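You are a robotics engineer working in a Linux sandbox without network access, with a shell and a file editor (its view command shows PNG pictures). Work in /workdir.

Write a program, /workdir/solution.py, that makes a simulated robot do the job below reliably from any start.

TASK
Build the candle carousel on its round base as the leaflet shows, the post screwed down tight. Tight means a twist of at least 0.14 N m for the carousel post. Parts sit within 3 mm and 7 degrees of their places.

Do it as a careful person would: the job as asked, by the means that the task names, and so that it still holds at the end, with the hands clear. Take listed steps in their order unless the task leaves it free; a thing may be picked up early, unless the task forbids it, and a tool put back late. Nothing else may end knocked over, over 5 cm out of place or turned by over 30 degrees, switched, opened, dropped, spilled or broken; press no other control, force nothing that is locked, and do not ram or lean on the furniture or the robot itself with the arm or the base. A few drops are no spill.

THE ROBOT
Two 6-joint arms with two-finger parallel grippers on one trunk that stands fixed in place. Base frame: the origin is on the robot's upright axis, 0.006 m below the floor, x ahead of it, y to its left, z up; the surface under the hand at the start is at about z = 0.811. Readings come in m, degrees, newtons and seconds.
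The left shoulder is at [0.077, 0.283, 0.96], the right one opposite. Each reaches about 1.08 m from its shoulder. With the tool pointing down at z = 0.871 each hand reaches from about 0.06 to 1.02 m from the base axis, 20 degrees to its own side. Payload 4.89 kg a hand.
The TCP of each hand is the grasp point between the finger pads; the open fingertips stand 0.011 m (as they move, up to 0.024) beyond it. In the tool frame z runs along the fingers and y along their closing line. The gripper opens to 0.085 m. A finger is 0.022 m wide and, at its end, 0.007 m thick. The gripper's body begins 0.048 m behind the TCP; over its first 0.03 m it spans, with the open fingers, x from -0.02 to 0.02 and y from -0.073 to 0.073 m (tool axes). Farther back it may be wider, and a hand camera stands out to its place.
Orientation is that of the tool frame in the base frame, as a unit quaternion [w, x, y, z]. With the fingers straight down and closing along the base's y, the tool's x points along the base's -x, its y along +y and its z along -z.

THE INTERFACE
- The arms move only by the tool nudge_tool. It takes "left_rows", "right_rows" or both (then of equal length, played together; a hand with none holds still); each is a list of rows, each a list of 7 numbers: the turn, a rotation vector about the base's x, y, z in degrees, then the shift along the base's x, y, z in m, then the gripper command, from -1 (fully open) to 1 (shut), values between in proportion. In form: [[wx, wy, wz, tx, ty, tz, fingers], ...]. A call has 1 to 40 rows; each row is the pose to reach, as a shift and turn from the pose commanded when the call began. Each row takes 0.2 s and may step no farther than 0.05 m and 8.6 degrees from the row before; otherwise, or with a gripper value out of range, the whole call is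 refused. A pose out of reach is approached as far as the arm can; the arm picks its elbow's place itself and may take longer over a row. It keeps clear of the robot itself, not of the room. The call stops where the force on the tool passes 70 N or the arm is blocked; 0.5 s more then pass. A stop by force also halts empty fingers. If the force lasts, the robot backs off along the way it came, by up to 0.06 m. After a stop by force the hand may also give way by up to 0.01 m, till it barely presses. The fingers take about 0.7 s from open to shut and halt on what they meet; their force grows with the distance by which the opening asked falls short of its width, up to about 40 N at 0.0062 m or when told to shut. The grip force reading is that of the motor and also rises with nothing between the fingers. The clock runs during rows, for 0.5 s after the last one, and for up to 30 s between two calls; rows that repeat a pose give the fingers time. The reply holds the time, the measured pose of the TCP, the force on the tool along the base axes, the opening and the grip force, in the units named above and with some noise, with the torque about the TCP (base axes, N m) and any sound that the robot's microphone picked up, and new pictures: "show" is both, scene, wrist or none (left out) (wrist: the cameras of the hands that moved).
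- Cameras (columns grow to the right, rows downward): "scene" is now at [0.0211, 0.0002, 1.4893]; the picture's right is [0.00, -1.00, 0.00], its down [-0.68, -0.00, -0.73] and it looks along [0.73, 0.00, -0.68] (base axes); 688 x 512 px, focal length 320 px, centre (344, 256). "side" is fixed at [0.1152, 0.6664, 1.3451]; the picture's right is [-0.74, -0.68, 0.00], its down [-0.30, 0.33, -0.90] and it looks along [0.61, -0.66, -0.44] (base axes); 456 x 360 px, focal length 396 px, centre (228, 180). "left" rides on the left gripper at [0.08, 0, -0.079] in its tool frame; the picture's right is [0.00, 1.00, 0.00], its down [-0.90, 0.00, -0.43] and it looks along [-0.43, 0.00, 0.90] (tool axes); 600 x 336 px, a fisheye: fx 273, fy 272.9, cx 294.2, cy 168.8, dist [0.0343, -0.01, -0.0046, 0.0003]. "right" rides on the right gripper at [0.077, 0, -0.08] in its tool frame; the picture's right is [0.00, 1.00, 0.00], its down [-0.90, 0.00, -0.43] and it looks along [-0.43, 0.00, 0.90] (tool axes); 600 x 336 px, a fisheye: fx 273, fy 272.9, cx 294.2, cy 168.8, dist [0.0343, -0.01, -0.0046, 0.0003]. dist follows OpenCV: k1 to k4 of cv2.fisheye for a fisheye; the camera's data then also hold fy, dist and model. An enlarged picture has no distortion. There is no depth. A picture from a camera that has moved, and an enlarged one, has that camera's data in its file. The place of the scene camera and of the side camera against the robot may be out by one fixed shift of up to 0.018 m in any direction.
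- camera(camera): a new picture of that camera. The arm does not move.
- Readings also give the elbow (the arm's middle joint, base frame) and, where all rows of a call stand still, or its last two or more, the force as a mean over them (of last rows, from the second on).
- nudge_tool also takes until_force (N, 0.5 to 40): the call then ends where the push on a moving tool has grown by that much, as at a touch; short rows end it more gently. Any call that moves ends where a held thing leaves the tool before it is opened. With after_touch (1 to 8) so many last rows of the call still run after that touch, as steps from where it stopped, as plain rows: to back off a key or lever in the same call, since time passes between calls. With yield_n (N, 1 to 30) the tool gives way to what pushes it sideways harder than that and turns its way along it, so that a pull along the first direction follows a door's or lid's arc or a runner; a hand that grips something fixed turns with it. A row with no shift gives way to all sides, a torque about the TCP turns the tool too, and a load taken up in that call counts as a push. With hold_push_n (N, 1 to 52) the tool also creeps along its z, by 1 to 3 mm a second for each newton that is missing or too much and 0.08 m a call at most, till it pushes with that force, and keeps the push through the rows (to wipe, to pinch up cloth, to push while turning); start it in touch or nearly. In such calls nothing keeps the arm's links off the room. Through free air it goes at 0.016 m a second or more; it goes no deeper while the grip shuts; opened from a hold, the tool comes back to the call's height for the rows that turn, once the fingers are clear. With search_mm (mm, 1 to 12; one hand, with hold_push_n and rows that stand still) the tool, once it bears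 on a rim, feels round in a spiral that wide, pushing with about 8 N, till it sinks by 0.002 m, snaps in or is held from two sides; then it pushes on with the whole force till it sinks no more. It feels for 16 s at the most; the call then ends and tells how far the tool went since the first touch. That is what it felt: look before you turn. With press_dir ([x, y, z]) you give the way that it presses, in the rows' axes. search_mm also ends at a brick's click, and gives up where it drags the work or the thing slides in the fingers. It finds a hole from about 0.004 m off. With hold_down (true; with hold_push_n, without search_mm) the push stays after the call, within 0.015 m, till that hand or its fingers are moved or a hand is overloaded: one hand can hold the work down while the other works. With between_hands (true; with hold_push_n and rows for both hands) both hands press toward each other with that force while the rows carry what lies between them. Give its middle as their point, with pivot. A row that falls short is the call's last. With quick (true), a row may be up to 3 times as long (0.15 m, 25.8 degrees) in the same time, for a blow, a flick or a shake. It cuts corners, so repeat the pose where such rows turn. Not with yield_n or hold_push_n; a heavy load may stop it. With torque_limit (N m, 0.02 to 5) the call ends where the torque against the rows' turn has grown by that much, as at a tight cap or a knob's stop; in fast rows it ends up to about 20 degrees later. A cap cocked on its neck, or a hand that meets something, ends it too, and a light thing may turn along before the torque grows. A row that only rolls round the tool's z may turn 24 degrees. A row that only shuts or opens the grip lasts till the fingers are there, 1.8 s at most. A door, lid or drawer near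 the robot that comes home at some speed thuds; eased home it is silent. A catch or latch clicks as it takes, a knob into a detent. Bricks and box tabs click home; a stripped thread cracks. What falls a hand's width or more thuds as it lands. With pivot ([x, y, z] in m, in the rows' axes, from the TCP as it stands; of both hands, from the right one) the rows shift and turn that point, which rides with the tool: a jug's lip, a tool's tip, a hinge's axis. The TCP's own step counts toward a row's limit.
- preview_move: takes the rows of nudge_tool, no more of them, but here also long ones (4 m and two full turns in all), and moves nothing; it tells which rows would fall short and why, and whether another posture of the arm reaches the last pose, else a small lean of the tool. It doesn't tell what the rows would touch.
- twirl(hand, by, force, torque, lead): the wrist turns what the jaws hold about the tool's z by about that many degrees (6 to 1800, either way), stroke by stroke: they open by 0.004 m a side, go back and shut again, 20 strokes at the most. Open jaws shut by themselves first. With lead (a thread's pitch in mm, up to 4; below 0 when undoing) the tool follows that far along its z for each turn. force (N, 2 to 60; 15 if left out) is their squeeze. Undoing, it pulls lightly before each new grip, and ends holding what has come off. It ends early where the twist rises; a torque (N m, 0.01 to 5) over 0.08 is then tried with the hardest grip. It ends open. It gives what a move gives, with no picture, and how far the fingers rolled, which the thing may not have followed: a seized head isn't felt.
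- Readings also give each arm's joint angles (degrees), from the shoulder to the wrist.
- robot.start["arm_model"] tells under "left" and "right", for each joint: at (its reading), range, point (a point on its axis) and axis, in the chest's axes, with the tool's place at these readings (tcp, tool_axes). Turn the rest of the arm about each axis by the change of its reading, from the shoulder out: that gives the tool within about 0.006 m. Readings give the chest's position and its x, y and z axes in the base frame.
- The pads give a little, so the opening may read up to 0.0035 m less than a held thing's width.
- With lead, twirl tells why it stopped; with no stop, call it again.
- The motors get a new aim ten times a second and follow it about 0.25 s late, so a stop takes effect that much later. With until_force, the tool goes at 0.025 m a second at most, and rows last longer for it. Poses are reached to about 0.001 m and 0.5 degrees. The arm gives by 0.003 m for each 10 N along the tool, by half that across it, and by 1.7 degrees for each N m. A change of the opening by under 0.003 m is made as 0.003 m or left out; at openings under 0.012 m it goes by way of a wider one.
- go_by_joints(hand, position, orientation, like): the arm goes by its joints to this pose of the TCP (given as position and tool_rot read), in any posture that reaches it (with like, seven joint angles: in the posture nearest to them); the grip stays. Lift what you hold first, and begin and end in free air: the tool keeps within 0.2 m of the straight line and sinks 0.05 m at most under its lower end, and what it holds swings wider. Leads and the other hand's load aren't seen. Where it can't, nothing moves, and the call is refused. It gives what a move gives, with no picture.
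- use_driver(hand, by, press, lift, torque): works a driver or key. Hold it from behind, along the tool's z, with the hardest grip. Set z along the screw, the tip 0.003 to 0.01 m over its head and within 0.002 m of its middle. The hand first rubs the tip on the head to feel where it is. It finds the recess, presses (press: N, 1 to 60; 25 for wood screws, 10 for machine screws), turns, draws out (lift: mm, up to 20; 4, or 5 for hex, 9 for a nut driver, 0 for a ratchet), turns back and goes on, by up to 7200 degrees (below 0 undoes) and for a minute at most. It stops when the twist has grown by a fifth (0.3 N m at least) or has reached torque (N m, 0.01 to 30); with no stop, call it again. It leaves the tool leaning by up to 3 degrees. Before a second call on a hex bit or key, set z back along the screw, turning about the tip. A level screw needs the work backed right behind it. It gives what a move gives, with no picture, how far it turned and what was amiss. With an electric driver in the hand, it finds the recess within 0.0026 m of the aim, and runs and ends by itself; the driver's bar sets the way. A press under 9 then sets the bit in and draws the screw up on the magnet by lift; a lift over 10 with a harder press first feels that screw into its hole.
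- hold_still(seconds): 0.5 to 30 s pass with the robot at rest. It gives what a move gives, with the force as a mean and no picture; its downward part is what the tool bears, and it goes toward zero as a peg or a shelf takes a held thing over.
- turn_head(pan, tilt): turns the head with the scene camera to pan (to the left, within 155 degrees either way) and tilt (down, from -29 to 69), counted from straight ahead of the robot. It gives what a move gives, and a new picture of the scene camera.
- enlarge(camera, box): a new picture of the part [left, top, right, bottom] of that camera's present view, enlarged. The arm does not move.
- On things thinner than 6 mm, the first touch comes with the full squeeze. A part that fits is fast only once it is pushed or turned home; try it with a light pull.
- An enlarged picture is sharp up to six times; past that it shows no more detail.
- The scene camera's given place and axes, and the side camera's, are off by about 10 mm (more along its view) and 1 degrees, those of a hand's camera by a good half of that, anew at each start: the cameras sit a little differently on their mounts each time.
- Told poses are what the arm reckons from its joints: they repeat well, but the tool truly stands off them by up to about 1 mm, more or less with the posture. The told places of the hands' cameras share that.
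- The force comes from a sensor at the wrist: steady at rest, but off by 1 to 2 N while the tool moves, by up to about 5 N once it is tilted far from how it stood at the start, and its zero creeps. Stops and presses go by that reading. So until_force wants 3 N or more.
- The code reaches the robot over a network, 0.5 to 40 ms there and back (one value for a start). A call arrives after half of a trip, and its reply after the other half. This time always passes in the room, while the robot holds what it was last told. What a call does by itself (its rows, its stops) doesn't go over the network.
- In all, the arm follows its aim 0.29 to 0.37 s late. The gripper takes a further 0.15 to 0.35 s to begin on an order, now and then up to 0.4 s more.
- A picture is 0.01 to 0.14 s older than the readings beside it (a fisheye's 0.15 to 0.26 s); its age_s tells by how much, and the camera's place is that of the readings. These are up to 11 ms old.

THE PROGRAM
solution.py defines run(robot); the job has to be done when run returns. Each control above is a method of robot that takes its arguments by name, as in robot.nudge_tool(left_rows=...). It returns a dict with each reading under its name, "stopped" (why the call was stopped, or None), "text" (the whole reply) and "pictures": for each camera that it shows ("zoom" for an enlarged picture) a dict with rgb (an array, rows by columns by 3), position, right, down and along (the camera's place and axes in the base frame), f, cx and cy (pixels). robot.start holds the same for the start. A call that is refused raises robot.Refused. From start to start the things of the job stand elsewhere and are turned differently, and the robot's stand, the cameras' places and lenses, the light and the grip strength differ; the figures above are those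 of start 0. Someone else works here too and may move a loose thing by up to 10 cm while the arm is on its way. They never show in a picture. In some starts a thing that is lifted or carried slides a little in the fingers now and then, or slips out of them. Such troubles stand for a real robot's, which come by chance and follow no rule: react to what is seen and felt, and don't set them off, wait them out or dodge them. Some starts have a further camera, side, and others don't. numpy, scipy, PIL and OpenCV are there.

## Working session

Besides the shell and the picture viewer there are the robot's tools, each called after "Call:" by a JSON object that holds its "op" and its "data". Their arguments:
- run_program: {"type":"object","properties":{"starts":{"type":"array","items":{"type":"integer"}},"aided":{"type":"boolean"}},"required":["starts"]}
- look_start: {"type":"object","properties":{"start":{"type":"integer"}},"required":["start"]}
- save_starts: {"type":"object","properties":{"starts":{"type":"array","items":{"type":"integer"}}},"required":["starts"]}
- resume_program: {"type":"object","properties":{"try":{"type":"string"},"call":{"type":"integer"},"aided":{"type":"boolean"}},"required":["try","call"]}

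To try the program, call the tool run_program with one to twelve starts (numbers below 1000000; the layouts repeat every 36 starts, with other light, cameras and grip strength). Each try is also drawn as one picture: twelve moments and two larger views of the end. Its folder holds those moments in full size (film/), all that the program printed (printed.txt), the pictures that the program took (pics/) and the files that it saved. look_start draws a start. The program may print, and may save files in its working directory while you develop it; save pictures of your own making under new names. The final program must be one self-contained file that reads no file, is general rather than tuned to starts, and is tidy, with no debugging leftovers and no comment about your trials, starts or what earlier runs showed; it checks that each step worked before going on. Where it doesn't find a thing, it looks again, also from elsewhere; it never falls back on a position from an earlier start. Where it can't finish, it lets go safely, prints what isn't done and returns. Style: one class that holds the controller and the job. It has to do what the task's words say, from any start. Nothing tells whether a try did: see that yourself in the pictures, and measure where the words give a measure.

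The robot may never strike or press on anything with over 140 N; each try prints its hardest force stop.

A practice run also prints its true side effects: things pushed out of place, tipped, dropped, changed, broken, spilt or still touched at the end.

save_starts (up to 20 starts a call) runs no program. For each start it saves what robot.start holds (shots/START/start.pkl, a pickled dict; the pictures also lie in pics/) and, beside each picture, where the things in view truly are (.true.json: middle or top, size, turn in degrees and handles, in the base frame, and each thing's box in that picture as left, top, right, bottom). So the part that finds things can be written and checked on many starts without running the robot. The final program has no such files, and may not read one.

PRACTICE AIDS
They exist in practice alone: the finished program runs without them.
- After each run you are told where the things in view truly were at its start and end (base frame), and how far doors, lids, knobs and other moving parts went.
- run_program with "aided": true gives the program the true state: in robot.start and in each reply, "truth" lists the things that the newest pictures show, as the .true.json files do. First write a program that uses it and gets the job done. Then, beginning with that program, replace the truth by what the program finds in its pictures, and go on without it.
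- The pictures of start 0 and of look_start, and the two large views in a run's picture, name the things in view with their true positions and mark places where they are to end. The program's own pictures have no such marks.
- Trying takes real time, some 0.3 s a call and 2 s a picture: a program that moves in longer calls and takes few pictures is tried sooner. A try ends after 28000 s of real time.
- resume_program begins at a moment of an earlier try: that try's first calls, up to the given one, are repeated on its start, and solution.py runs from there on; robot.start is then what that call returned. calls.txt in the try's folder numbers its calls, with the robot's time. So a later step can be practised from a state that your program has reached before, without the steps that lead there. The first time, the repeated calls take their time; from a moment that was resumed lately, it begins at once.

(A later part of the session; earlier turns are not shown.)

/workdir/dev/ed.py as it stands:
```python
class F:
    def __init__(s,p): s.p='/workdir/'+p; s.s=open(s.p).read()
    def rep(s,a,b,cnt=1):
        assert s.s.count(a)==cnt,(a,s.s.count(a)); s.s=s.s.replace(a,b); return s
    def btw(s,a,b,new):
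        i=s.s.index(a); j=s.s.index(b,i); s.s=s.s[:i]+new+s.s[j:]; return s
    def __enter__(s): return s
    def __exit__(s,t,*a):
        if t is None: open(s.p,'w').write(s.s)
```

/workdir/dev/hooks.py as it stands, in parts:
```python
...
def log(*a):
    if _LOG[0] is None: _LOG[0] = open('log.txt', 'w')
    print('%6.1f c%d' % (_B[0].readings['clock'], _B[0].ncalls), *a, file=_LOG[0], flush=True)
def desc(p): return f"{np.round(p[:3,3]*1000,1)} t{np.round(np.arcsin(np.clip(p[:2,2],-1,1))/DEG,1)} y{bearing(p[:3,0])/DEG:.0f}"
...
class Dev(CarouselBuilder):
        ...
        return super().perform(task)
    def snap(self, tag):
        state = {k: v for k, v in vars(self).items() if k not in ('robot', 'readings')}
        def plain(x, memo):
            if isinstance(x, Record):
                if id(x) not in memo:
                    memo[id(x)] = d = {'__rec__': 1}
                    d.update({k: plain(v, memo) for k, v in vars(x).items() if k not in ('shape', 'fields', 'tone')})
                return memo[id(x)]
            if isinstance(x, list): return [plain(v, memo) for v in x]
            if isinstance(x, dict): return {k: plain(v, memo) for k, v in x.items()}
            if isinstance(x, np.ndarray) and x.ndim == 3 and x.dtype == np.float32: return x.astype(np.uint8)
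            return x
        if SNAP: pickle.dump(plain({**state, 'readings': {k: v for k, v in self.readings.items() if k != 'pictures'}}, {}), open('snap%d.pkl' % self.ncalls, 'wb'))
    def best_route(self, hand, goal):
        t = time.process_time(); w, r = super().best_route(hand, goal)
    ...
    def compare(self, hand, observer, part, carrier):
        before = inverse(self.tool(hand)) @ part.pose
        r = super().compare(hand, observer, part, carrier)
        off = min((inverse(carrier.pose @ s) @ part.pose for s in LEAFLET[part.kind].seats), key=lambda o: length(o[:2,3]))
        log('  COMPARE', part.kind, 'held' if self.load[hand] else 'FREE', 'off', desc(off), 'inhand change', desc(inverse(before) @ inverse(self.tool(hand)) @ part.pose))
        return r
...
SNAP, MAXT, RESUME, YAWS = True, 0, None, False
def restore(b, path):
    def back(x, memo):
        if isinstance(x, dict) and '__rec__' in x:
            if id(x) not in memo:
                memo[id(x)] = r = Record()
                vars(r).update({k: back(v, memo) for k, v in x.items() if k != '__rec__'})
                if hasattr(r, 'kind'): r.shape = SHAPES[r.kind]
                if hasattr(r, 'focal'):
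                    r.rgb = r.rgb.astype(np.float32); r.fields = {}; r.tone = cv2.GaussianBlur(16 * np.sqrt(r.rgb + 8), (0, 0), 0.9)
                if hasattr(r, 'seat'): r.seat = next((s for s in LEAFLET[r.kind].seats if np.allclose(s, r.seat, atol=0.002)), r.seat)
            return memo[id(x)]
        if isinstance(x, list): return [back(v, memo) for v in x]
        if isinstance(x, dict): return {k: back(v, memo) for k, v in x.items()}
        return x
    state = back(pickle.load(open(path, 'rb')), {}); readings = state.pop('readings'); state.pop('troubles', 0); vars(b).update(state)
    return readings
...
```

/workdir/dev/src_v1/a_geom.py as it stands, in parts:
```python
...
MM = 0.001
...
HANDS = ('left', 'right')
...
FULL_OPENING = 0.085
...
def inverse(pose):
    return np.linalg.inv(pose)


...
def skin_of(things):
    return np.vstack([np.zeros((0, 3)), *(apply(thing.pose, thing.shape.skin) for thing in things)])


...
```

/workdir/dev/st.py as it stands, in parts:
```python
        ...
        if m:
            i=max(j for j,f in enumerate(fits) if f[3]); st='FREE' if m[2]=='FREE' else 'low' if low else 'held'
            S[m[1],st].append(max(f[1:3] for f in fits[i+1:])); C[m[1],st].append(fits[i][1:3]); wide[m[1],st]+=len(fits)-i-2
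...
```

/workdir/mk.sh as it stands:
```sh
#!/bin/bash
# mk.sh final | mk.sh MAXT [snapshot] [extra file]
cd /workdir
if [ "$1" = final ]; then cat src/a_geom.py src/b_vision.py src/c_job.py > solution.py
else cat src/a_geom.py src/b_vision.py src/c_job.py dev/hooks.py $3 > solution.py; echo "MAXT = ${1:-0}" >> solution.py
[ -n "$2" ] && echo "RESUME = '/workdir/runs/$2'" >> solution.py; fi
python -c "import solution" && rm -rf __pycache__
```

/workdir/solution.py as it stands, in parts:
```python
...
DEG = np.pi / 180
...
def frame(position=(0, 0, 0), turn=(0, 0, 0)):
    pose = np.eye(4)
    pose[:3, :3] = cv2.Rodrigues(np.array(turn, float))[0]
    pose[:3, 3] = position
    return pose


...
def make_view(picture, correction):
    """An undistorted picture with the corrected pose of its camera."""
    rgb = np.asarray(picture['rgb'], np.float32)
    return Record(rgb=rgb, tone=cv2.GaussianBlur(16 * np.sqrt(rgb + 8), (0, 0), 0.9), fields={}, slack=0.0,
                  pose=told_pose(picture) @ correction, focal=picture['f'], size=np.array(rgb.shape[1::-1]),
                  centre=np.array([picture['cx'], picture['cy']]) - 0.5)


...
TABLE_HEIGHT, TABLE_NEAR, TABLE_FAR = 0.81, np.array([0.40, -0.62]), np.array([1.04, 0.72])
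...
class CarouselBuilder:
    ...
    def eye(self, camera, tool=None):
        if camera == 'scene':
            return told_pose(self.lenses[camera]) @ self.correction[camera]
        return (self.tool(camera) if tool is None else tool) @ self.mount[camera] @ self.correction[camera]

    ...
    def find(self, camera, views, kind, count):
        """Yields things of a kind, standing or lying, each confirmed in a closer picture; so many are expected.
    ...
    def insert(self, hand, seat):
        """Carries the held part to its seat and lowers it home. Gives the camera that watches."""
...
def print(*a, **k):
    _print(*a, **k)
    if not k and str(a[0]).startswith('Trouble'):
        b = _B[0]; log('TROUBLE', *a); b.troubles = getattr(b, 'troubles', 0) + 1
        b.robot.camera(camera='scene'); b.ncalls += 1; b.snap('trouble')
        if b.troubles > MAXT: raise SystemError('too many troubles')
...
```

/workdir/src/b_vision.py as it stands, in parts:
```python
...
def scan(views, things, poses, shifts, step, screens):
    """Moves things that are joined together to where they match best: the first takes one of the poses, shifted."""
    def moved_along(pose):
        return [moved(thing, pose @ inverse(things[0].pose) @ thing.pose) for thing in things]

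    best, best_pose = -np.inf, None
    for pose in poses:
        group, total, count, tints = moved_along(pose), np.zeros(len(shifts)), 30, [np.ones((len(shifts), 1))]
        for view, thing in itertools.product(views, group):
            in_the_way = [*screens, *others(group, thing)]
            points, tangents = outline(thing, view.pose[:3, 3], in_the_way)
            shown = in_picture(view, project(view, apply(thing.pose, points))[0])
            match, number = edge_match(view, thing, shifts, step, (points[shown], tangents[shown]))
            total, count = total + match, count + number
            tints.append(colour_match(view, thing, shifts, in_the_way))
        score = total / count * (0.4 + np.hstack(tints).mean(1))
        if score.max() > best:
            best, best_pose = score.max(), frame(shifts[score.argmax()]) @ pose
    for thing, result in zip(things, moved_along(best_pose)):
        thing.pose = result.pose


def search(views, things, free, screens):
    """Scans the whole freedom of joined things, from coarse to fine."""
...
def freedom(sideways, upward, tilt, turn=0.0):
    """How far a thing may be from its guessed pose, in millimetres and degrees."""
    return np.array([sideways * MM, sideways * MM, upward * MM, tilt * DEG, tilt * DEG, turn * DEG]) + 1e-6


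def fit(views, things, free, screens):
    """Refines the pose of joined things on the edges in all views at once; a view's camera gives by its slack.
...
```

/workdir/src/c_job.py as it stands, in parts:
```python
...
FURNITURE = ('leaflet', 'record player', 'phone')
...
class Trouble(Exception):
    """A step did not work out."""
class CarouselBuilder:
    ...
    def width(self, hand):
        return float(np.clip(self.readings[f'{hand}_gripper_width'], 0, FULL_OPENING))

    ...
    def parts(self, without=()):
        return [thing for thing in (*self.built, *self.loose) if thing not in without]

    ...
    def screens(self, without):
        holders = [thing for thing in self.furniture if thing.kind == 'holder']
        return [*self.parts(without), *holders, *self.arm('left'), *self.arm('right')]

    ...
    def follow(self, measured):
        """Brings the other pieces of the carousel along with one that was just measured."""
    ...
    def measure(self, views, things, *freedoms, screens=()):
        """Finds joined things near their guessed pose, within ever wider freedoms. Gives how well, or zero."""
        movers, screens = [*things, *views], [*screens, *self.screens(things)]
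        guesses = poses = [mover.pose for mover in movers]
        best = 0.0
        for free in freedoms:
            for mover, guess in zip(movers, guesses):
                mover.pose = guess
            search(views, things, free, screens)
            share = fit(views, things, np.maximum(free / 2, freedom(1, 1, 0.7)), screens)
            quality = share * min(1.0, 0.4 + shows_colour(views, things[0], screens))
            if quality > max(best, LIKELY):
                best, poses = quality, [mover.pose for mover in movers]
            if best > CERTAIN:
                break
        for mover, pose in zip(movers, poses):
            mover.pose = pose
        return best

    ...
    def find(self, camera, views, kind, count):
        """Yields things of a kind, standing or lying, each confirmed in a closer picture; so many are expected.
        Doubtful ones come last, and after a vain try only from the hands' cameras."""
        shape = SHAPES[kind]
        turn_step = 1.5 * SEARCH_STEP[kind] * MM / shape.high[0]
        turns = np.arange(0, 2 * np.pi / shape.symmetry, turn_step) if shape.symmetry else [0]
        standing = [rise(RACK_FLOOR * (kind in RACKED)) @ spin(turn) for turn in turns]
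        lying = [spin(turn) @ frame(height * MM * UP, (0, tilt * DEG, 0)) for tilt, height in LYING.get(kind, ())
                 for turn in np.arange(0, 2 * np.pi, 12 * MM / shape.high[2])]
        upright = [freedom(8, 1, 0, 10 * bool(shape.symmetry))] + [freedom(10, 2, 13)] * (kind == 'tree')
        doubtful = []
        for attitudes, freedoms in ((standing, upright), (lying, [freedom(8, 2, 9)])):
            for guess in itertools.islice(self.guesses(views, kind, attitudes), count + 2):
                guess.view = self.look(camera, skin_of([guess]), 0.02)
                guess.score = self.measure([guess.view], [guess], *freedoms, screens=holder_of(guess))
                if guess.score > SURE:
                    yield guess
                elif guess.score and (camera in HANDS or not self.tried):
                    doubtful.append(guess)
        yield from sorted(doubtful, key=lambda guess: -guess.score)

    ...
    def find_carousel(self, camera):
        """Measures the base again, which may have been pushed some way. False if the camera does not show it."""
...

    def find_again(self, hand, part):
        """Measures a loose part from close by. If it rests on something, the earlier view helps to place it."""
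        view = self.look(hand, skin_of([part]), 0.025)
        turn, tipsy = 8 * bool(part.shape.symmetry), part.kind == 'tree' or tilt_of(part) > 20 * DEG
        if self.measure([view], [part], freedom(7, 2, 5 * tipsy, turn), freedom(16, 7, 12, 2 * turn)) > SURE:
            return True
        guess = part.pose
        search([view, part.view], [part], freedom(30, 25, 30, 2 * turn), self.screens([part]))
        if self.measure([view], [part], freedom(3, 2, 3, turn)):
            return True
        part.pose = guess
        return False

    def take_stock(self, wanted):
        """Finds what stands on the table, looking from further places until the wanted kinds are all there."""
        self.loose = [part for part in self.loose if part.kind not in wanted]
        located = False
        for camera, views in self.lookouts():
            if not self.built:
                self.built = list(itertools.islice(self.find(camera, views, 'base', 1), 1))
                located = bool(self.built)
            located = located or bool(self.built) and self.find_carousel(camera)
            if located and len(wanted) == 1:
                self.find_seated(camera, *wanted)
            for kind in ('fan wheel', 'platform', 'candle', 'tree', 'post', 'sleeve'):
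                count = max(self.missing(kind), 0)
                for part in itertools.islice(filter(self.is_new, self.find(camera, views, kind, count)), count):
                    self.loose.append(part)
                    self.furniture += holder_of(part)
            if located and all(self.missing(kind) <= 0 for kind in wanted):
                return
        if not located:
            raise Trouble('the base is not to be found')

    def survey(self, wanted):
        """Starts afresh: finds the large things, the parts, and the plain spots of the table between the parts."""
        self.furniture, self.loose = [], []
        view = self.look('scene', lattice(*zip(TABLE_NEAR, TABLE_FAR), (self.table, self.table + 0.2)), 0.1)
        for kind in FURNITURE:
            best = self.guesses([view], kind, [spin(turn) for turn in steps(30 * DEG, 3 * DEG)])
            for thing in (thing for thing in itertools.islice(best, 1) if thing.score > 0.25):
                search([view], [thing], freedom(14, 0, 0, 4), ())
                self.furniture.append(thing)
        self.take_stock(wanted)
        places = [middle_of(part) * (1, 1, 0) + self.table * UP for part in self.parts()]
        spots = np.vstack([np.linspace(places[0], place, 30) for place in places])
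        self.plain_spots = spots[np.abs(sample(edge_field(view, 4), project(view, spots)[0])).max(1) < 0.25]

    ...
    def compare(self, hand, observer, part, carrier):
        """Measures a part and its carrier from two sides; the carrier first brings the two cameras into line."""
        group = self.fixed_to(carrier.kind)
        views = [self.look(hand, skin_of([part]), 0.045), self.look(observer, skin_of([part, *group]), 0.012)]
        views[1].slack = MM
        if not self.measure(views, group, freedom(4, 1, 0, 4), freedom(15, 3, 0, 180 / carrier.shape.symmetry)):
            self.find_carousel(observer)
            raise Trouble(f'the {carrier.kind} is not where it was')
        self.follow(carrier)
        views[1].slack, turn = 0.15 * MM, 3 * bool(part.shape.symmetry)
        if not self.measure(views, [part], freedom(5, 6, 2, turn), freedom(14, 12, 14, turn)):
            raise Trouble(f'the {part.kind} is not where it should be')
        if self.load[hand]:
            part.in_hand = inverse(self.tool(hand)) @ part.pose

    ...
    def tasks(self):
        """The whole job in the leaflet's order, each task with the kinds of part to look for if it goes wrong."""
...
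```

```bash
cd /workdir && cat > /tmp/e.py <<'EOF'
exec(open('dev/ed.py').read())
with F('src/b_vision.py') as f:
    f.rep('''    best, best_pose = -np.inf, None
    for pose in poses:
''','''    best, best_pose, nearness = -np.inf, None, 1 - 0.01 * np.linalg.norm(shifts, axis=1) / step
    for pose in poses:
''')
    f.rep("group, total, count, tints = moved_along(pose), np.zeros(len(shifts)), 30,","group, total, count, tints = moved_along(pose), np.ones(len(shifts)), 30,")
    f.rep("score = total / count * (0.4","score = nearness * total / count * (0.4")
with F('src/c_job.py') as f:
    f.rep("min(1.0, 0.4 + shows_colour","min(1.0, 0.6 + shows_colour")
    f.btw('''        views = [self.look(hand, skin_of([part]), 0.045)''','''            raise Trouble(f'the {part.kind} is not where it should be')''','''        own, other = self.look(hand, skin_of([part]), 0.045), self.look(observer, skin_of([part, *group]), 0.012)
        if not self.measure([other], group, freedom(5, 3, 0, 4), freedom(15, 3, 0, 180 / carrier.shape.symmetry)):
            self.find_carousel(observer)
            raise Trouble(f'the {carrier.kind} is not where it was')
        carrier_to_camera = inverse(carrier.pose) @ other.pose
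        search([own], group, freedom(5, 4, 0), self.screens(group))
        other.pose, other.slack = carrier.pose @ carrier_to_camera, MM
        fit([own, other], group, freedom(2, 2, 1, 2), self.screens(group))
        self.follow(carrier)
        other.slack, turn = 0.2 * MM, 3 * bool(part.shape.symmetry)
        if not self.measure([own, other], [part], freedom(5, 6, 2, turn), freedom(14, 12, 14, turn)):
''')
    f.rep('''        upright = [freedom(8, 1, 0, 10 * bool(shape.symmetry))] + [freedom(10, 2, 13)] * (kind == 'tree')
''','''        upright = [freedom(8, 1, 0, 10 * bool(shape.symmetry)),
                   freedom(30, 25, 0, 10) if kind == 'base' else freedom(10, 5, 13 * (kind == 'tree'))]
''')
with F('dev/hooks.py') as f:
    f.rep('''    def snap(self, tag):
''','''    def snap(self, tag):
        if SNAP: pickle.dump(self.state(), open('snap%d.pkl' % self.ncalls, 'wb'))
    def look(self, *a):
        v = super().look(*a); _LAST.setdefault('views', []).append(dict(png=cv2.imencode('.png', v.rgb.astype(np.uint8))[1], pose=v.pose, focal=v.focal, size=v.size, centre=v.centre)); _LAST['views'] = _LAST['views'][-4:]; return v
    def state(self, skip=()):
''')
    f.rep("if k not in ('shape', 'fields', 'tone')","if k not in ('shape', 'fields', 'tone', *skip)")
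    f.rep('''        if SNAP: pickle.dump(plain({**state, 'readings': {k: v for k, v in self.readings.items() if k != 'pictures'}}, {}), open('snap%d.pkl' % self.ncalls, 'wb'))
''','''        return plain({**state, 'readings': {k: v for k, v in self.readings.items() if k != 'pictures'}, **dict.fromkeys(skip)}, {})
''')
    f.rep('''        r = super().compare(hand, observer, part, carrier)
''','''        case = dict(state=self.state(('view', 'lenses')), args=(hand, observer, self.parts().index(part), self.parts().index(carrier))); _LAST['views'] = []; n = self.ncalls
        try: r = super().compare(hand, observer, part, carrier)
        finally: pickle.dump({**case, 'views': _LAST['views'][:2]}, open('cmp%03d.pkl' % n, 'wb'))
''')
    f.rep("state = back(pickle.load(open(path, 'rb')), {});","state = back(pickle.load(open(path, 'rb')) if isinstance(path, str) else path, {});")
    f.rep("r.fields = {}; r.tone","r.fields = {}; r.slack = 0; r.tone")
with F('dev/st.py') as f:
    f.rep("i=max(j for j,f in enumerate(fits) if f[3])","i=max(j for j,f in enumerate(fits) if f[0]!=m[1])")
EOF
python /tmp/e.py; python dev/st.py '023_*' | cut -c1-150; ls runs/023_start40/pics | head -8; cat runs/023_start40/pics/$(ls runs/023_start40/pics | grep json | sed -n 6p) | tr -d ' \n' | cut -c1-500; df -h /workdir | tail -1
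```

```text
('candle', 'FREE') 32 part med 0.77 min 0.69 3_start46:108 | carrier min 0.65 3_start45:136 wide 0 xy 1.6 z -1.0..0.1
('candle', 'held') 73 part med 0.75 min 0.54 3_start41:117 | carrier min 0.62 3_start45:134 wide 4 
('fan wheel', 'FREE') 7 part med 0.77 min 0.70 3_start43:138 | carrier min 0.54 3_start45:155 wide 0 xy 0.8 z -0.8..-0.1
('fan wheel', 'held') 24 part med 0.72 min 0.51 3_start40:295 | carrier min 0.59 3_start46:136 wide 2 
('platform', 'FREE') 8 part med 0.79 min 0.75 3_start45:071 | carrier min 0.75 3_start43:064 wide 0 xy 0.5 z -0.2..-0.0
('platform', 'held') 16 part med 0.80 min 0.69 3_start45:069 | carrier min 0.77 3_start43:060 wide 0 
('post', 'FREE') 8 part med 0.78 min 0.68 3_start43:053 | carrier min 0.79 3_start45:058 wide 0 xy 0.2 z -0.7..-0.2
('post', 'held') 18 part med 0.79 min 0.70 3_start46:045 | carrier min 0.80 3_start45:050 wide 0 
('post', 'low') 8 part med 0.78 min 0.71 3_start43:051 | carrier min 0.79 3_start45:056 wide 0 xy 0.2 z -0.6..-0.3
('sleeve', 'FREE') 8 part med 0.76 min 0.69 3_start40:246 | carrier min 0.73 3_start40:245 wide 0 xy 0.9 z -0.8..-0.0
('sleeve', 'held') 22 part med 0.74 min 0.50 3_start45:105 | carrier min 0.67 3_start40:243 wide 4 
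('tree', 'FREE') 24 part med 0.85 min 0.78 3_start45:101 | carrier min 0.69 3_start43:091 wide 0 xy 0.8 z -0.6..-0.0
('tree', 'held') 55 part med 0.79 min 0.54 3_start40:202 | carrier min 0.69 3_start40:227 wide 3 
('tree', 'low') 26 part med 0.78 min 0.68 3_start45:089 | carrier min 0.69 3_start40:224 wide 0 xy 2.6 z -0.9..31.9
slack pct [0.4 2.  3.4 4.1]
post [-0.5, -0.4, -0.3, -0.3, -0.2, -0.2, -0.2, 0.1, 5.6]
platform [-0.9, -0.8, -0.7, -0.4, -0.3, -0.2, 0.0, 2.0]
tree [-1.3, -1.1, -1.0, -1.0, -1.0, -0.8, -0.8, -0.8, -0.8, -0.7, -0.6, -0.6, -0.6, -0.6, -0.6, -0.5, -0.5, -0.4, -0.4, -0.3, -0.3, -0.3, -0.2, -0.2, 
sleeve [-2.6, -1.2, -1.0, -0.9, -0.9, -0.6, -0.4, 0.1, 130.3]
candle [-1.4, -1.2, -1.1, -1.1, -1.0, -1.0, -1.0, -0.9, -0.8, -0.7, -0.7, -0.7, -0.5, -0.5, -0.4, -0.4, -0.4, -0.4, -0.4, -0.3, -0.3, -0.2, -0.2, -0.2
fan wheel [-1.5, -1.1, -0.8, -0.7, -0.7, -0.6, -0.5, -0.5]
000_left.json
000_left.png
000_right.json
000_right.png
000_scene.json
000_scene.png
000_side.json
000_side.png
{"position":[0.0199,0.0104,1.4883],"right":[0.0976,-0.9952,0.0],"down":[-0.6854,-0.0672,-0.7251],"along":[0.7216,0.0708,-0.6887],"f":732.9,"cx":-46.6,"cy":188.3,"age_s":0.043}
/dev/vda        252G  9.9G   72G  13% /
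```

```bash
cd /workdir && ./mk.sh final && ls runs/023_start40/pics | sed -n 9,16p && cat > dev/b1.py <<'EOF'
import sys,glob,json,pickle,time; sys.path.insert(0,'/workdir'); sys.dont_write_bytecode=True
from solution import *
rng=np.random.default_rng(0)
for d in sorted(glob.glob('runs/02[13]_*')):
    fs=sorted(glob.glob(d+'/pics/*zoom*.png'))[:4]
    pics=[{**json.load(open(f[:-4]+'.json')),'rgb':cv2.imread(f)[:,:,::-1]} for f in fs]
    out=[]
    for k in range(4):
        c=frame(rng.normal(size=3)*(0.008,0.008,0.012),rng.normal(size=3)*0.8*DEG) if k else np.eye(4)
        V=[make_view(p,c) for p in pics]
        b=CarouselBuilder.__new__(CarouselBuilder); b.built,b.loose,b.furniture,b.tried,b.table=[],[],[],[],TABLE_HEIGHT
        b.look=lambda *a:V[3]; b.screens=lambda *a:[]
        t=time.process_time(); r=next(b.find('scene',V[1:3],'base',1),None)
        out.append('FAIL' if r is None else '%.2f z%.0f %.0fs'%(r.score,r.pose[2,3]*1000,time.process_time()-t))
    print(d[-7:],out)
EOF
OMP_NUM_THREADS=1 python dev/b1.py
```

```text
006_zoom.json
006_zoom.png
007_zoom.json
007_zoom.png
008_zoom.json
008_zoom.png
009_zoom.json
009_zoom.png
start38 ['0.83 z816 2s', '0.84 z814 2s', '0.85 z809 2s', '0.82 z822 2s']
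start42 ['0.84 z809 1s', '0.86 z816 1s', '0.84 z807 1s', '0.86 z816 1s']
start61 ['0.87 z831 1s', '0.88 z838 2s', '0.87 z819 1s', '0.88 z808 1s']
start66 ['0.86 z787 1s', '0.86 z788 1s', '0.86 z774 1s', 'FAIL']
start69 ['0.87 z828 2s', '0.86 z807 1s', '0.87 z810 2s', '0.87 z830 2s']
start75 ['0.86 z807 1s', '0.86 z798 1s', '0.87 z812 1s', '0.86 z797 1s']
start91 ['0.83 z821 1s', '0.83 z825 1s', '0.83 z820 1s', '0.83 z804 1s']
start98 ['0.83 z819 1s', '0.83 z817 1s', '0.83 z819 1s', '0.83 z813 1s']
start40 ['0.81 z828 1s', '0.80 z848 1s', '0.81 z828 1s', '0.81 z817 1s']
start41 ['0.86 z834 1s', '0.86 z817 1s', '0.86 z818 1s', '0.86 z857 1s']
start43 ['0.89 z807 1s', '0.89 z806 1s', '0.88 z791 2s', '0.88 z825 2s']
start44 ['0.83 z834 1s', '0.83 z832 1s', '0.83 z825 1s', '0.83 z832 1s']
start45 ['0.81 z803 2s', '0.82 z835 2s', '0.83 z812 2s', '0.82 z803 2s']
start46 ['0.85 z820 1s', '0.85 z835 1s', '0.85 z812 1s', '0.82 z800 1s']
start47 ['0.87 z815 1s', '0.88 z819 1s', '0.86 z804 1s', '0.87 z814 1s']
start48 ['0.86 z832 1s', '0.86 z822 1s', '0.60 z856 1s', '0.60 z859 1s']
```

```bash
cd /workdir && cat > /tmp/e.py <<'EOF'
exec(open('dev/ed.py').read())
with F('src/c_job.py') as f:
    f.rep("freedom(30, 25, 0, 10) if kind","freedom(45, 45, 0, 10) if kind")
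    f.rep('''            if not self.built:
                self.built = list(itertools.islice(self.find(camera, views, 'base', 1), 1))
                located = bool(self.built)
            located = located or bool(self.built) and self.find_carousel(camera)
''','''            located = located or self.find_base(camera, views)
''')
    f.rep('''    def find_again(self''','''    def find_base(self, camera, views):
        """True if the camera shows the base. When first found, it tells the height of the table."""
        if self.built:
            return self.find_carousel(camera)
        for base in self.find(camera, views, 'base', 1):
            self.built, self.table = [base], base.pose[2, 3]
            return True
        return False

    def find_again(self''')
    f.rep('''        for kind in FURNITURE:
''','''        self.find_base('scene', [view])
        for kind in FURNITURE:
''')
EOF
python /tmp/e.py; cat > dev/drop.py <<'EOF'
# practice only: lets go of held parts on the way, to exercise the recovery
DROP_P = {'post': 0.25, 'platform': 0.4, 'tree': 0.4, 'sleeve': 0.5, 'candle': 0.35, 'fan wheel': 0.7}
_Dev = Dev
class Dev(_Dev):
    drop_in = None; dropped = -1
    def clasp(self, hand, grip):
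        super().clasp(hand, grip)
        rng = _LAST.setdefault('rng', np.random.default_rng(int(abs(self.robot.start['left_position'][1]) * 1e4) + self.ncalls))
        kinds = self.tasks()[self.done].kinds; self.drop_in = None
        if kinds and self.dropped < self.done and rng.random() < DROP_P[kinds[0]]: self.drop_in = int(rng.integers(3, 19))
        self.dropped = self.done
    def call(self, control, **a):
        for hand in HANDS:
            rows = a.get(hand + '_rows')
            if rows and self.load[hand] and self.drop_in is not None:
                if self.drop_in < len(rows):
                    k = self.drop_in; self.drop_in = None; o = 1 - 2 * (self.width(hand) + 0.008) / FULL_OPENING
                    rows = (rows + rows[-1:] * 3)[:k + 3]
                    super().call(control, **{hand + '_rows': [r[:6] + [o if i >= k else r[6]] for i, r in enumerate(rows)]})
                    r = super().call(control, **{hand + '_rows': [[0] * 6 + [1]] * 5}, show='scene')
                    log('DROP', self.load[hand].kind, 'from', desc(self.load[hand].pose), '->', [np.round(np.array(t['middle']) * 1000) for t in r.get('truth', []) if self.load[hand].kind in t['name'] and 'middle' in t and 'leaflet' not in t['name'] and 'block' not in t['name']])
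                    r['stopped'] = 'test drop'; return r
                self.drop_in -= len(rows)
        return super().call(control, **a)
EOF
./mk.sh 16 "" dev/drop.py; python -c "
import json,glob; print(str(json.load(open(sorted(glob.glob('shots/3/pics/*scene.true.json'))[0])))[:500])"
```

```text
{'time_s': 0.0, 'things': [{'name': 'carousel base', 'centre': [0.523, 0.036, 0.833], 'size': [0.17, 0.17, 0.041], 'yaw': -68.0, 'tilt': 0, 'foot_top_z': [0.812, 0.854], 'box': [285, 263, 341, 313]}, {'name': 'carousel platform', 'centre': [0.527, -0.485, 0.822], 'size': [0.092, 0.092, 0.022], 'yaw': 0.0, 'tilt': 0, 'foot_top_z': [0.811, 0.833], 'box': [458, 265, 489, 288]}, {'name': 'toy fir tree', 'centre': [0.746, 0.004, 0.841], 'size': [0.027, 0.027, 0.06], 'yaw': 129.0, 'tilt': 0, 'foot_top
```

```bash
cd /workdir && sed -i "s/\[np.round(np.array(t\['middle'\]) \* 1000) for t/[(t['centre'], t.get('tilt')) for t/; s/'middle' in t/'centre' in t/" dev/drop.py && ./mk.sh 16 "" dev/drop.py
```

```text
(no output)
```

Call:
{"op": "run_program", "data": {"starts": [15,17,18,20,21,22], "aided": true}}

```text
start 15: the program ran to its end; ended at 1010 s after 601 calls; force stops 0; side effects: none; picture: runs/024_start15/film.png
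truly, at the start (base frame, m): carousel base middle [0.613, -0.03, 0.817], turned -96.0 degrees; carousel platform middle [0.553, -0.4, 0.808], turned 94.0 degrees; toy fir tree middle [0.588, 0.12, 0.829], turned 133.0 degrees; toy fir tree middle [0.858, 0.322, 0.827], turned 83.0 degrees; toy fir tree middle [0.71, 0.186, 0.829], turned -16.0 degrees; carousel sleeve middle [0.818, 0.066, 0.852], turned -96.0 degrees; carousel fan wheel middle [0.566, -0.235, 0.817], turned -1.0 degrees; short red candle middle [0.84, 0.265, 0.841], turned -96.0 degrees; short red candle middle [0.834, 0.215, 0.841], turned -96.0 degrees; short red candle middle [0.829, 0.165, 0.841], turned -96.0 degrees; short red candle middle [0.824, 0.116, 0.841], turned -96.0 degrees; carousel post middle [0.915, 0.268, 0.889], turned -128.0 degrees; tonearm needle middle [0.673, 0.569, 0.902], slid to 0.0001 (shut 0.0, open 0.012); slow waltzes record middle [0.681, 0.374, 0.798], turned -6.0 degrees; candle carousel leaflet middle [0.799, -0.197, 0.93], turned -96.0 degrees; tonearm middle [0.815, 0.552, 0.908], turned to 0.0 degrees (shut 0.0, open 39.0)
truly, at the end (base frame, m): carousel base middle [0.614, -0.03, 0.817], turned -99.0 degrees; carousel platform middle [0.614, -0.03, 0.862], turned 175.0 degrees; toy fir tree middle [0.639, -0.048, 0.887], turned -134.0 degrees; toy fir tree middle [0.617, 0.001, 0.887], turned 124.0 degrees; toy fir tree middle [0.586, -0.043, 0.887], turned -12.0 degrees; carousel sleeve middle [0.614, -0.03, 0.922], turned -177.0 degrees; carousel fan wheel middle [0.567, -0.236, 0.817], turned -3.0 degrees; short red candle middle [0.593, -0.148, 0.805], turned -79.0 degrees; short red candle middle [0.763, 0.189, 0.805], turned 158.0 degrees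; short red candle middle [0.56, -0.07, 0.859], turned -50.0 degrees; short red candle middle [0.668, 0.009, 0.859], turned 153.0 degrees; carousel post middle [0.614, -0.03, 0.914], turned -134.0 degrees; tonearm needle middle [0.673, 0.569, 0.902], slid to 0.0001 (shut 0.0, open 0.012); handset middle [0.673, -0.537, 0.863], turned -97.0 degrees; record player volume knob middle [0.604, 0.594, 0.833], turned to 0.0 degrees (shut 0.0, open 200.0)
truly, parts that move: tonearm needle slides from 0 (shut) to 12 (open) mm: 0.1 at the start, 0.1 to 0.1 on the way, 0.1 at the end; tonearm turns from 0 (shut) to 39 (open) degrees: 0 at the start, 0 to 0 on the way, 0 at the end; record player volume knob turns from 0 (shut) to 200 (open) degrees: 0 at the start, 0 to 0 on the way, 0 at the end; sideboard top right drawer slides from 0 (shut) to 290 (open) mm: 0 at the start, 0 to 0 on the way, 0 at the end; desk phone zero key slides from 0 (shut) to 2 (open) mm: -0 at the start, -0 to -0 on the way, -0 at the end; desk phone nine key slides from 0 (shut) to 2 (open) mm: -0 at the start, -0 to -0 on the way, -0 at the end; sideboard top left drawer slides from 0 (shut) to 290 (open) mm: 0 at the start, 0 to 0 on the way, 0 at the end
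Trouble: the post slipped out of the fingers.
Trouble: the tree slipped out of the fingers.
Trouble: the tree slipped out of the fingers.
Trouble: the candle slipped out of the fingers.
Trouble: there is no candle that a hand can take.
Trouble: the candle is not where it was.
Trouble: there is no candle that a hand can take.
Trouble: the candle slipped out of the fingers.
Trouble: there is no candle that a hand can take.
Trouble: there is no candle that a hand can take.
Trouble: there is no candle that a hand can take.
Not done: fit candle 4 of 4; fit fan wheel 1 of 1; check the carousel
10 built; troubles 11

start 17: the program ran to its end; ended at 1027 s after 575 calls; force stops 0; side effects: none; picture: runs/024_start17/film.png
truly, at the start (base frame, m): carousel base middle [0.55, 0.168, 0.82], turned -104.0 degrees; carousel platform middle [0.589, -0.254, 0.809], turned -71.0 degrees; toy fir tree middle [0.76, 0.358, 0.828], turned 64.0 degrees; toy fir tree middle [0.753, 0.299, 0.828], turned -118.0 degrees; toy fir tree middle [0.638, 0.425, 0.83], turned 29.0 degrees; carousel sleeve middle [0.827, 0.176, 0.853], turned -86.0 degrees; carousel fan wheel middle [0.54, -0.085, 0.818], turned -176.0 degrees; short red candle middle [0.814, 0.376, 0.842], turned -86.0 degrees; short red candle middle [0.817, 0.326, 0.842], turned -86.0 degrees; short red candle middle [0.821, 0.276, 0.842], turned -86.0 degrees; short red candle middle [0.824, 0.226, 0.842], turned -86.0 degrees; carousel post middle [0.753, 0.452, 0.891], turned -84.0 degrees; tonearm middle [0.693, 0.656, 0.91], turned to 0.0 degrees (shut 0.0, open 39.0); candle carousel leaflet middle [0.786, -0.089, 0.931], turned -88.0 degrees; tonearm needle middle [0.549, 0.656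, 0.903], slid to 0.0001 (shut 0.0, open 0.012); slow waltzes record middle [0.573, 0.49, 0.799], turned -2.0 degrees
truly, at the end (base frame, m): carousel base middle [0.548, 0.167, 0.82], turned -127.0 degrees; carousel platform middle [0.548, 0.166, 0.865], turned -59.0 degrees; toy fir tree middle [0.522, 0.15, 0.889], turned 75.0 degrees; toy fir tree middle [0.547, 0.197, 0.89], turned 166.0 degrees; toy fir tree middle [0.575, 0.151, 0.89], turned -164.0 degrees; carousel sleeve middle [0.547, 0.165, 0.925], turned -46.0 degrees; carousel fan wheel middle [0.547, 0.163, 1.013], turned -152.0 degrees; short red candle middle [0.614, 0.177, 0.862], turned -177.0 degrees; short red candle middle [0.557, 0.101, 0.861], turned 2.0 degrees; short red candle middle [0.537, 0.234, 0.863], turned -121.0 degrees; short red candle middle [0.481, 0.157, 0.861], turned -105.0 degrees; carousel post middle [0.547, 0.166, 0.916], turned -173.0 degrees; tonearm needle middle [0.549, 0.656, 0.903], slid to 0.0001 (shut 0.0, open 0.012); record player volume knob middle [0.478, 0.673, 0.834], turned to 0.0 degrees (shut 0.0, open 200.0); handset middle [0.682, -0.441, 0.864], turned -90.0 degrees; slow waltzes record middle [0.573, 0.49, 0.799], turned -2.0 degrees
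truly, parts that move: tonearm turns from 0 (shut) to 39 (open) degrees: 0 at the start, 0 to 0 on the way, 0 at the end; tonearm needle slides from 0 (shut) to 12 (open) mm: 0.1 at the start, 0.1 to 0.1 on the way, 0.1 at the end; record player volume knob turns from 0 (shut) to 200 (open) degrees: 0 at the start, 0 to 0 on the way, 0 at the end; sideboard top right drawer slides from 0 (shut) to 290 (open) mm: 0 at the start, 0 to 0 on the way, 0 at the end; sideboard top left drawer slides from 0 (shut) to 290 (open) mm: 0 at the start, 0 to 0 on the way, 0 at the end; desk phone zero key slides from 0 (shut) to 2 (open) mm: -0 at the start, -0 to -0 on the way, -0 at the end
Trouble: the post slipped out of the fingers.
Trouble: the fan wheel slipped out of the fingers.
The carousel is built.
12 built; troubles 2

start 18: the program ran to its end; ended at 589 s after 367 calls; force stops 0; side effects: none; picture: runs/024_start18/film.png
truly, at the start (base frame, m): carousel base middle [0.548, 0.08, 0.828], turned 166.0 degrees; carousel platform middle [0.569, -0.283, 0.818], turned 80.0 degrees; toy fir tree middle [0.561, 0.289, 0.839], turned 47.0 degrees; toy fir tree middle [0.565, 0.244, 0.839], turned -90.0 degrees; toy fir tree middle [0.753, 0.326, 0.837], turned 0.0 degrees; carousel sleeve middle [0.84, 0.194, 0.862], turned -89.0 degrees; carousel fan wheel middle [0.564, -0.134, 0.827], turned -88.0 degrees; short red candle middle [0.837, 0.394, 0.851], turned -89.0 degrees; short red candle middle [0.838, 0.344, 0.851], turned -89.0 degrees; short red candle middle [0.838, 0.294, 0.851], turned -89.0 degrees; short red candle middle [0.839, 0.244, 0.851], turned -89.0 degrees; carousel post middle [0.777, 0.44, 0.9], turned -94.0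 degrees; candle carousel leaflet middle [0.769, -0.14, 0.94], turned -93.0 degrees; slow waltzes record middle [0.596, 0.478, 0.808], turned -1.0 degrees; tonearm middle [0.714, 0.667, 0.919], turned to 0.0 degrees (shut 0.0, open 39.0); tonearm needle middle [0.57, 0.671, 0.912], slid to 0.0001 (shut 0.0, open 0.012)
truly, at the end (base frame, m): carousel base middle [0.549, 0.083, 0.828], turned 155.0 degrees; carousel platform middle [0.486, 0.016, 0.842], turned 126.0 degrees; toy fir tree middle [0.561, 0.289, 0.839], turned 47.0 degrees; toy fir tree middle [0.565, 0.244, 0.839], turned -90.0 degrees; toy fir tree middle [0.753, 0.326, 0.837], turned 0.0 degrees; carousel sleeve middle [0.84, 0.194, 0.862], turned -89.0 degrees; carousel fan wheel middle [0.564, -0.134, 0.827], turned -88.0 degrees; short red candle middle [0.837, 0.394, 0.851], turned -89.0 degrees; short red candle middle [0.838, 0.344, 0.851], turned -89.0 degrees; short red candle middle [0.838, 0.294, 0.851], turned -89.0 degrees; short red candle middle [0.839, 0.244, 0.851], turned -89.0 degrees; carousel post middle [0.549, 0.083, 0.924], turned -176.0 degrees; tonearm needle middle [0.57, 0.671, 0.912], slid to 0.0001 (shut 0.0, open 0.012); handset middle [0.671, -0.43, 0.873], turned -92.0 degrees; desk phone zero key middle [0.633, -0.528, 0.845], slid to -0.0 (shut 0.0, open 0.002); slow waltzes record middle [0.596, 0.478, 0.808], turned -1.0 degrees
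truly, parts that move: tonearm turns from 0 (shut) to 39 (open) degrees: 0 at the start, 0 to 0 on the way, 0 at the end; tonearm needle slides from 0 (shut) to 12 (open) mm: 0.1 at the start, 0.1 to 0.1 on the way, 0.1 at the end; desk phone zero key slides from 0 (shut) to 2 (open) mm: -0 at the start, -0 to -0 on the way, -0 at the end; sideboard top right drawer slides from 0 (shut) to 290 (open) mm: 0 at the start, 0 to 0 on the way, 0 at the end; desk phone nine key slides from 0 (shut) to 2 (open) mm: -0 at the start, -0 to -0 on the way, -0 at the end
Trouble: the post slipped out of the fingers.
Trouble: the platform slipped out of the fingers.
Trouble: there is no platform that a hand can take.
Trouble: there is no platform that a hand can take.
Trouble: there is no platform that a hand can take.
Trouble: there is no platform that a hand can take.
Trouble: there is no platform that a hand can take.
Trouble: there is no platform that a hand can take.
Not done: fit platform 1 of 1; fit tree 1 of 3; fit tree 2 of 3; fit tree 3 of 3; fit sleeve 1 of 1; fit candle 1 of 4; fit candle 2 of 4; fit candle 3 of 4; fit candle 4 of 4; fit fan wheel 1 of 1; check the carousel
2 built; troubles 8

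start 20: the program ran to its end; ended at 671 s after 426 calls; force stops 1, the hardest at 70 N; side effects: none; picture: runs/024_start20/film.png
truly, at the start (base frame, m): carousel base middle [0.566, 0.196, 0.826], turned 51.0 degrees; carousel platform middle [0.659, -0.195, 0.816], turned -91.0 degrees; toy fir tree middle [0.74, 0.386, 0.835], turned 169.0 degrees; toy fir tree middle [0.715, 0.479, 0.835], turned 87.0 degrees; toy fir tree middle [0.537, 0.564, 0.837], turned -161.0 degrees; carousel sleeve middle [0.825, 0.325, 0.86], turned -76.0 degrees; carousel fan wheel middle [0.634, -0.025, 0.825], turned -74.0 degrees; short red candle middle [0.775, 0.518, 0.849], turned -76.0 degrees; short red candle middle [0.788, 0.47, 0.849], turned -76.0 degrees; short red candle middle [0.8, 0.422, 0.849], turned -76.0 degrees; short red candle middle [0.813, 0.373, 0.849], turned -76.0 degrees; carousel post middle [0.654, 0.567, 0.898], turned -67.0 degrees; slow waltzes record middle [0.493, 0.597, 0.806], turned 9.0 degrees; harbor songs record middle [0.582, 0.381, 0.806], turned 43.0 degrees; tonearm needle middle [0.461, 0.756, 0.91], slid to 0.0001 (shut 0.0, open 0.012); record player volume knob middle [0.388, 0.757, 0.841], turned to 0.0 degrees (shut 0.0, open 200.0)
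truly, at the end (base frame, m): carousel base middle [0.565, 0.195, 0.826], turned 32.0 degrees; carousel platform middle [0.565, 0.195, 0.87], turned -111.0 degrees; toy fir tree middle [0.772, 0.344, 0.817], turned -120.0 degrees; toy fir tree middle [0.535, 0.206, 0.895], turned 47.0 degrees; toy fir tree middle [0.57, 0.165, 0.895], turned -141.0 degrees; carousel sleeve middle [0.825, 0.325, 0.86], turned -76.0 degrees; carousel fan wheel middle [0.634, -0.025, 0.825], turned -74.0 degrees; short red candle middle [0.775, 0.518, 0.849], turned -76.0 degrees; short red candle middle [0.788, 0.47, 0.849], turned -76.0 degrees; short red candle middle [0.8, 0.422, 0.849], turned -76.0 degrees; short red candle middle [0.813, 0.373, 0.849], turned -76.0 degrees; carousel post middle [0.565, 0.195, 0.922], turned -134.0 degrees; tonearm needle middle [0.461, 0.756, 0.91], slid to 0.0001 (shut 0.0, open 0.012); slow waltzes record middle [0.493, 0.597, 0.806], turned 9.0 degrees; harbor songs record middle [0.582, 0.381, 0.806], turned 43.0 degrees
truly, parts that move: tonearm needle slides from 0 (shut) to 12 (open) mm: 0.1 at the start, 0.1 to 0.1 on the way, 0.1 at the end; record player volume knob turns from 0 (shut) to 200 (open) degrees: 0 at the start, 0 to 0 on the way, 0 at the end; sideboard top right drawer slides from 0 (shut) to 290 (open) mm: 0 at the start, 0 to 0 on the way, 0 at the end; tonearm turns from 0 (shut) to 39 (open) degrees: 0 at the start, 0 to 0 on the way, 0 at the end; desk phone zero key slides from 0 (shut) to 2 (open) mm: -0 at the start, -0 to -0 on the way, -0 at the end; desk phone nine key slides from 0 (shut) to 2 (open) mm: -0 at the start, -0 to -0 on the way, -0 at the end; sideboard top left drawer slides from 0 (shut) to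 290 (open) mm: 0 at the start, 0 to 0 on the way, 0 at the end
Trouble: the tree slipped out of the fingers.
Trouble: the platform is not where it was.
Trouble: the tree slipped out of the fingers.
Trouble: there is no tree that a hand can take.
Trouble: there is no tree that a hand can take.
Trouble: there is no tree that a hand can take.
Trouble: there is no tree that a hand can take.
Trouble: there is no tree that a hand can take.
Trouble: there is no tree that a hand can take.
Trouble: there is no tree that a hand can take.
Not done: fit tree 3 of 3; fit sleeve 1 of 1; fit candle 1 of 4; fit candle 2 of 4; fit candle 3 of 4; fit candle 4 of 4; fit fan wheel 1 of 1; check the carousel
5 built; troubles 10

start 21: the program ran to its end; ended at 1148 s after 650 calls; force stops 0; side effects: none; picture: runs/024_start21/film.png
truly, at the start (base frame, m): carousel base middle [0.553, 0.109, 0.826], turned -77.0 degrees; carousel platform middle [0.605, -0.252, 0.817], turned 2.0 degrees; toy fir tree middle [0.705, 0.251, 0.836], turned -50.0 degrees; toy fir tree middle [0.529, 0.241, 0.838], turned -42.0 degrees; toy fir tree middle [0.695, 0.32, 0.836], turned 123.0 degrees; carousel sleeve middle [0.788, 0.28, 0.861], turned -72.0 degrees; carousel fan wheel middle [0.584, -0.089, 0.826], turned -152.0 degrees; short red candle middle [0.727, 0.471, 0.85], turned -72.0 degrees; short red candle middle [0.743, 0.423, 0.85], turned -72.0 degrees; short red candle middle [0.758, 0.375, 0.85], turned -72.0 degrees; short red candle middle [0.773, 0.328, 0.85], turned -72.0 degrees; carousel post middle [0.668, 0.531, 0.898], turned -101.0 degrees; slow waltzes record middle [0.483, 0.514, 0.807], turned 13.0 degrees; tonearm middle [0.551, 0.726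, 0.917], turned to 0.0 degrees (shut 0.0, open 39.0); tonearm needle middle [0.41, 0.695, 0.91], slid to 0.0001 (shut 0.0, open 0.012); harbor songs record middle [0.528, 0.319, 0.807], turned 43.0 degrees
truly, at the end (base frame, m): carousel base middle [0.553, 0.11, 0.826], turned -78.0 degrees; carousel platform middle [0.553, 0.11, 0.871], turned 60.0 degrees; toy fir tree middle [0.553, 0.142, 0.896], turned 41.0 degrees; toy fir tree middle [0.58, 0.094, 0.896], turned 61.0 degrees; toy fir tree middle [0.526, 0.094, 0.896], turned 144.0 degrees; carousel sleeve middle [0.553, 0.109, 0.931], turned -2.0 degrees; carousel fan wheel middle [0.553, 0.11, 1.019], turned 156.0 degrees; short red candle middle [0.61, 0.073, 0.868], turned -43.0 degrees; short red candle middle [0.589, 0.167, 0.868], turned 163.0 degrees; short red candle middle [0.517, 0.053, 0.868], turned -22.0 degrees; short red candle middle [0.496, 0.145, 0.868], turned -101.0 degrees; carousel post middle [0.553, 0.11, 0.922], turned -150.0 degrees; tonearm needle middle [0.41, 0.695, 0.91], slid to 0.0001 (shut 0.0, open 0.012); slow waltzes record middle [0.483, 0.514, 0.807], turned 13.0 degrees; tonearm middle [0.551, 0.726, 0.917], turned to 0.0 degrees (shut 0.0, open 39.0); harbor songs record middle [0.528, 0.319, 0.807], turned 43.0 degrees
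truly, parts that move: tonearm turns from 0 (shut) to 39 (open) degrees: 0 at the start, 0 to 0 on the way, 0 at the end; tonearm needle slides from 0 (shut) to 12 (open) mm: 0.1 at the start, 0.1 to 0.1 on the way, 0.1 at the end; sideboard top right drawer slides from 0 (shut) to 290 (open) mm: 0 at the start, 0 to 0 on the way, 0 at the end; desk phone zero key slides from 0 (shut) to 2 (open) mm: -0 at the start, -0 to -0 on the way, -0 at the end; desk phone nine key slides from 0 (shut) to 2 (open) mm: -0 at the start, -0 to -0 on the way, -0 at the end; sideboard top left drawer slides from 0 (shut) to 290 (open) mm: 0 at the start, 0 to 0 on the way, 0 at the end
Trouble: the tree slipped out of the fingers.
Trouble: the sleeve slipped out of the fingers.
Trouble: the candle slipped out of the fingers.
Trouble: the candle slipped out of the fingers.
Trouble: the fan wheel slipped out of the fingers.
Trouble: the fan wheel slipped out of the fingers.
The carousel is built.
12 built; troubles 6

start 22: the program ran to its end; ended at 666 s after 370 calls; force stops 1, the hardest at 70 N; side effects: none; picture: runs/024_start22/film.png
truly, at the start (base frame, m): carousel base middle [0.646, -0.068, 0.82], turned -100.0 degrees; carousel platform middle [0.569, -0.43, 0.811], turned 24.0 degrees; toy fir tree middle [0.743, 0.193, 0.832], turned 91.0 degrees; toy fir tree middle [0.858, 0.126, 0.83], turned -92.0 degrees; toy fir tree middle [0.753, 0.051, 0.83], turned -90.0 degrees; carousel sleeve middle [0.901, 0.05, 0.855], turned -98.0 degrees; carousel fan wheel middle [0.622, -0.261, 0.82], turned -104.0 degrees; short red candle middle [0.929, 0.248, 0.844], turned -98.0 degrees; short red candle middle [0.922, 0.198, 0.844], turned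 -98.0 degrees; short red candle middle [0.915, 0.149, 0.844], turned -98.0 degrees; short red candle middle [0.908, 0.099, 0.844], turned -98.0 degrees; carousel post middle [0.875, 0.284, 0.892], turned -86.0 degrees; candle carousel leaflet middle [0.837, -0.26, 0.932], turned -96.0 degrees; handset middle [0.701, -0.564, 0.865], turned -97.0 degrees; slow waltzes record middle [0.715, 0.347, 0.801], turned -7.0 degrees; harbor songs record middle [0.695, 0.154, 0.801], turned 25.0 degrees
truly, at the end (base frame, m): carousel base middle [0.645, -0.067, 0.82], turned -106.0 degrees; carousel platform middle [0.542, -0.282, 0.823], turned 71.0 degrees; toy fir tree middle [0.743, 0.193, 0.832], turned 91.0 degrees; toy fir tree middle [0.858, 0.126, 0.83], turned -92.0 degrees; toy fir tree middle [0.753, 0.051, 0.83], turned -90.0 degrees; carousel sleeve middle [0.901, 0.05, 0.855], turned -98.0 degrees; carousel fan wheel middle [0.623, -0.26, 0.82], turned -107.0 degrees; short red candle middle [0.929, 0.248, 0.844], turned -98.0 degrees; short red candle middle [0.922, 0.198, 0.844], turned -98.0 degrees; short red candle middle [0.915, 0.149, 0.844], turned -98.0 degrees; short red candle middle [0.908, 0.099, 0.844], turned -98.0 degrees; carousel post middle [0.645, -0.067, 0.916], turned -5.0 degrees; tonearm needle middle [0.707, 0.542, 0.904], slid to 0.0001 (shut 0.0, open 0.012)
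truly, parts that move: desk phone zero key slides from 0 (shut) to 2 (open) mm: -0 at the start, -0 to -0 on the way, -0 at the end; tonearm needle slides from 0 (shut) to 12 (open) mm: 0.1 at the start, 0.1 to 0.1 on the way, 0.1 at the end; sideboard top right drawer slides from 0 (shut) to 290 (open) mm: 0 at the start, 0 to 0 on the way, 0 at the end; tonearm turns from 0 (shut) to 39 (open) degrees: 0 at the start, 0 to 0 on the way, 0 at the end; sideboard top left drawer slides from 0 (shut) to 290 (open) mm: 0 at the start, 0 to 0 on the way, 0 at the end; sideboard middle right drawer slides from 0 (shut) to 290 (open) mm: 0 at the start, 0 to 0 on the way, 0 at the end; desk phone nine key slides from 0 (shut) to 2 (open) mm: -0 at the start, -0 to -0 on the way, -0 at the end; record player volume knob turns from 0 (shut) to 200 (open) degrees: 0 at the start, 0 to 0 on the way, 0 at the end
Trouble: the post slipped out of the fingers.
Trouble: the platform slipped out of the fingers.
Trouble: there is no platform that a hand can take.
Trouble: there is no platform that a hand can take.
Trouble: there is no platform that a hand can take.
Trouble: there is no platform that a hand can take.
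Trouble: there is no platform that a hand can take.
Trouble: there is no platform that a hand can take.
Not done: fit platform 1 of 1; fit tree 1 of 3; fit tree 2 of 3; fit tree 3 of 3; fit sleeve 1 of 1; fit candle 1 of 4; fit candle 2 of 4; fit candle 3 of 4; fit candle 4 of 4; fit fan wheel 1 of 1; check the carousel
2 built; troubles 8
```

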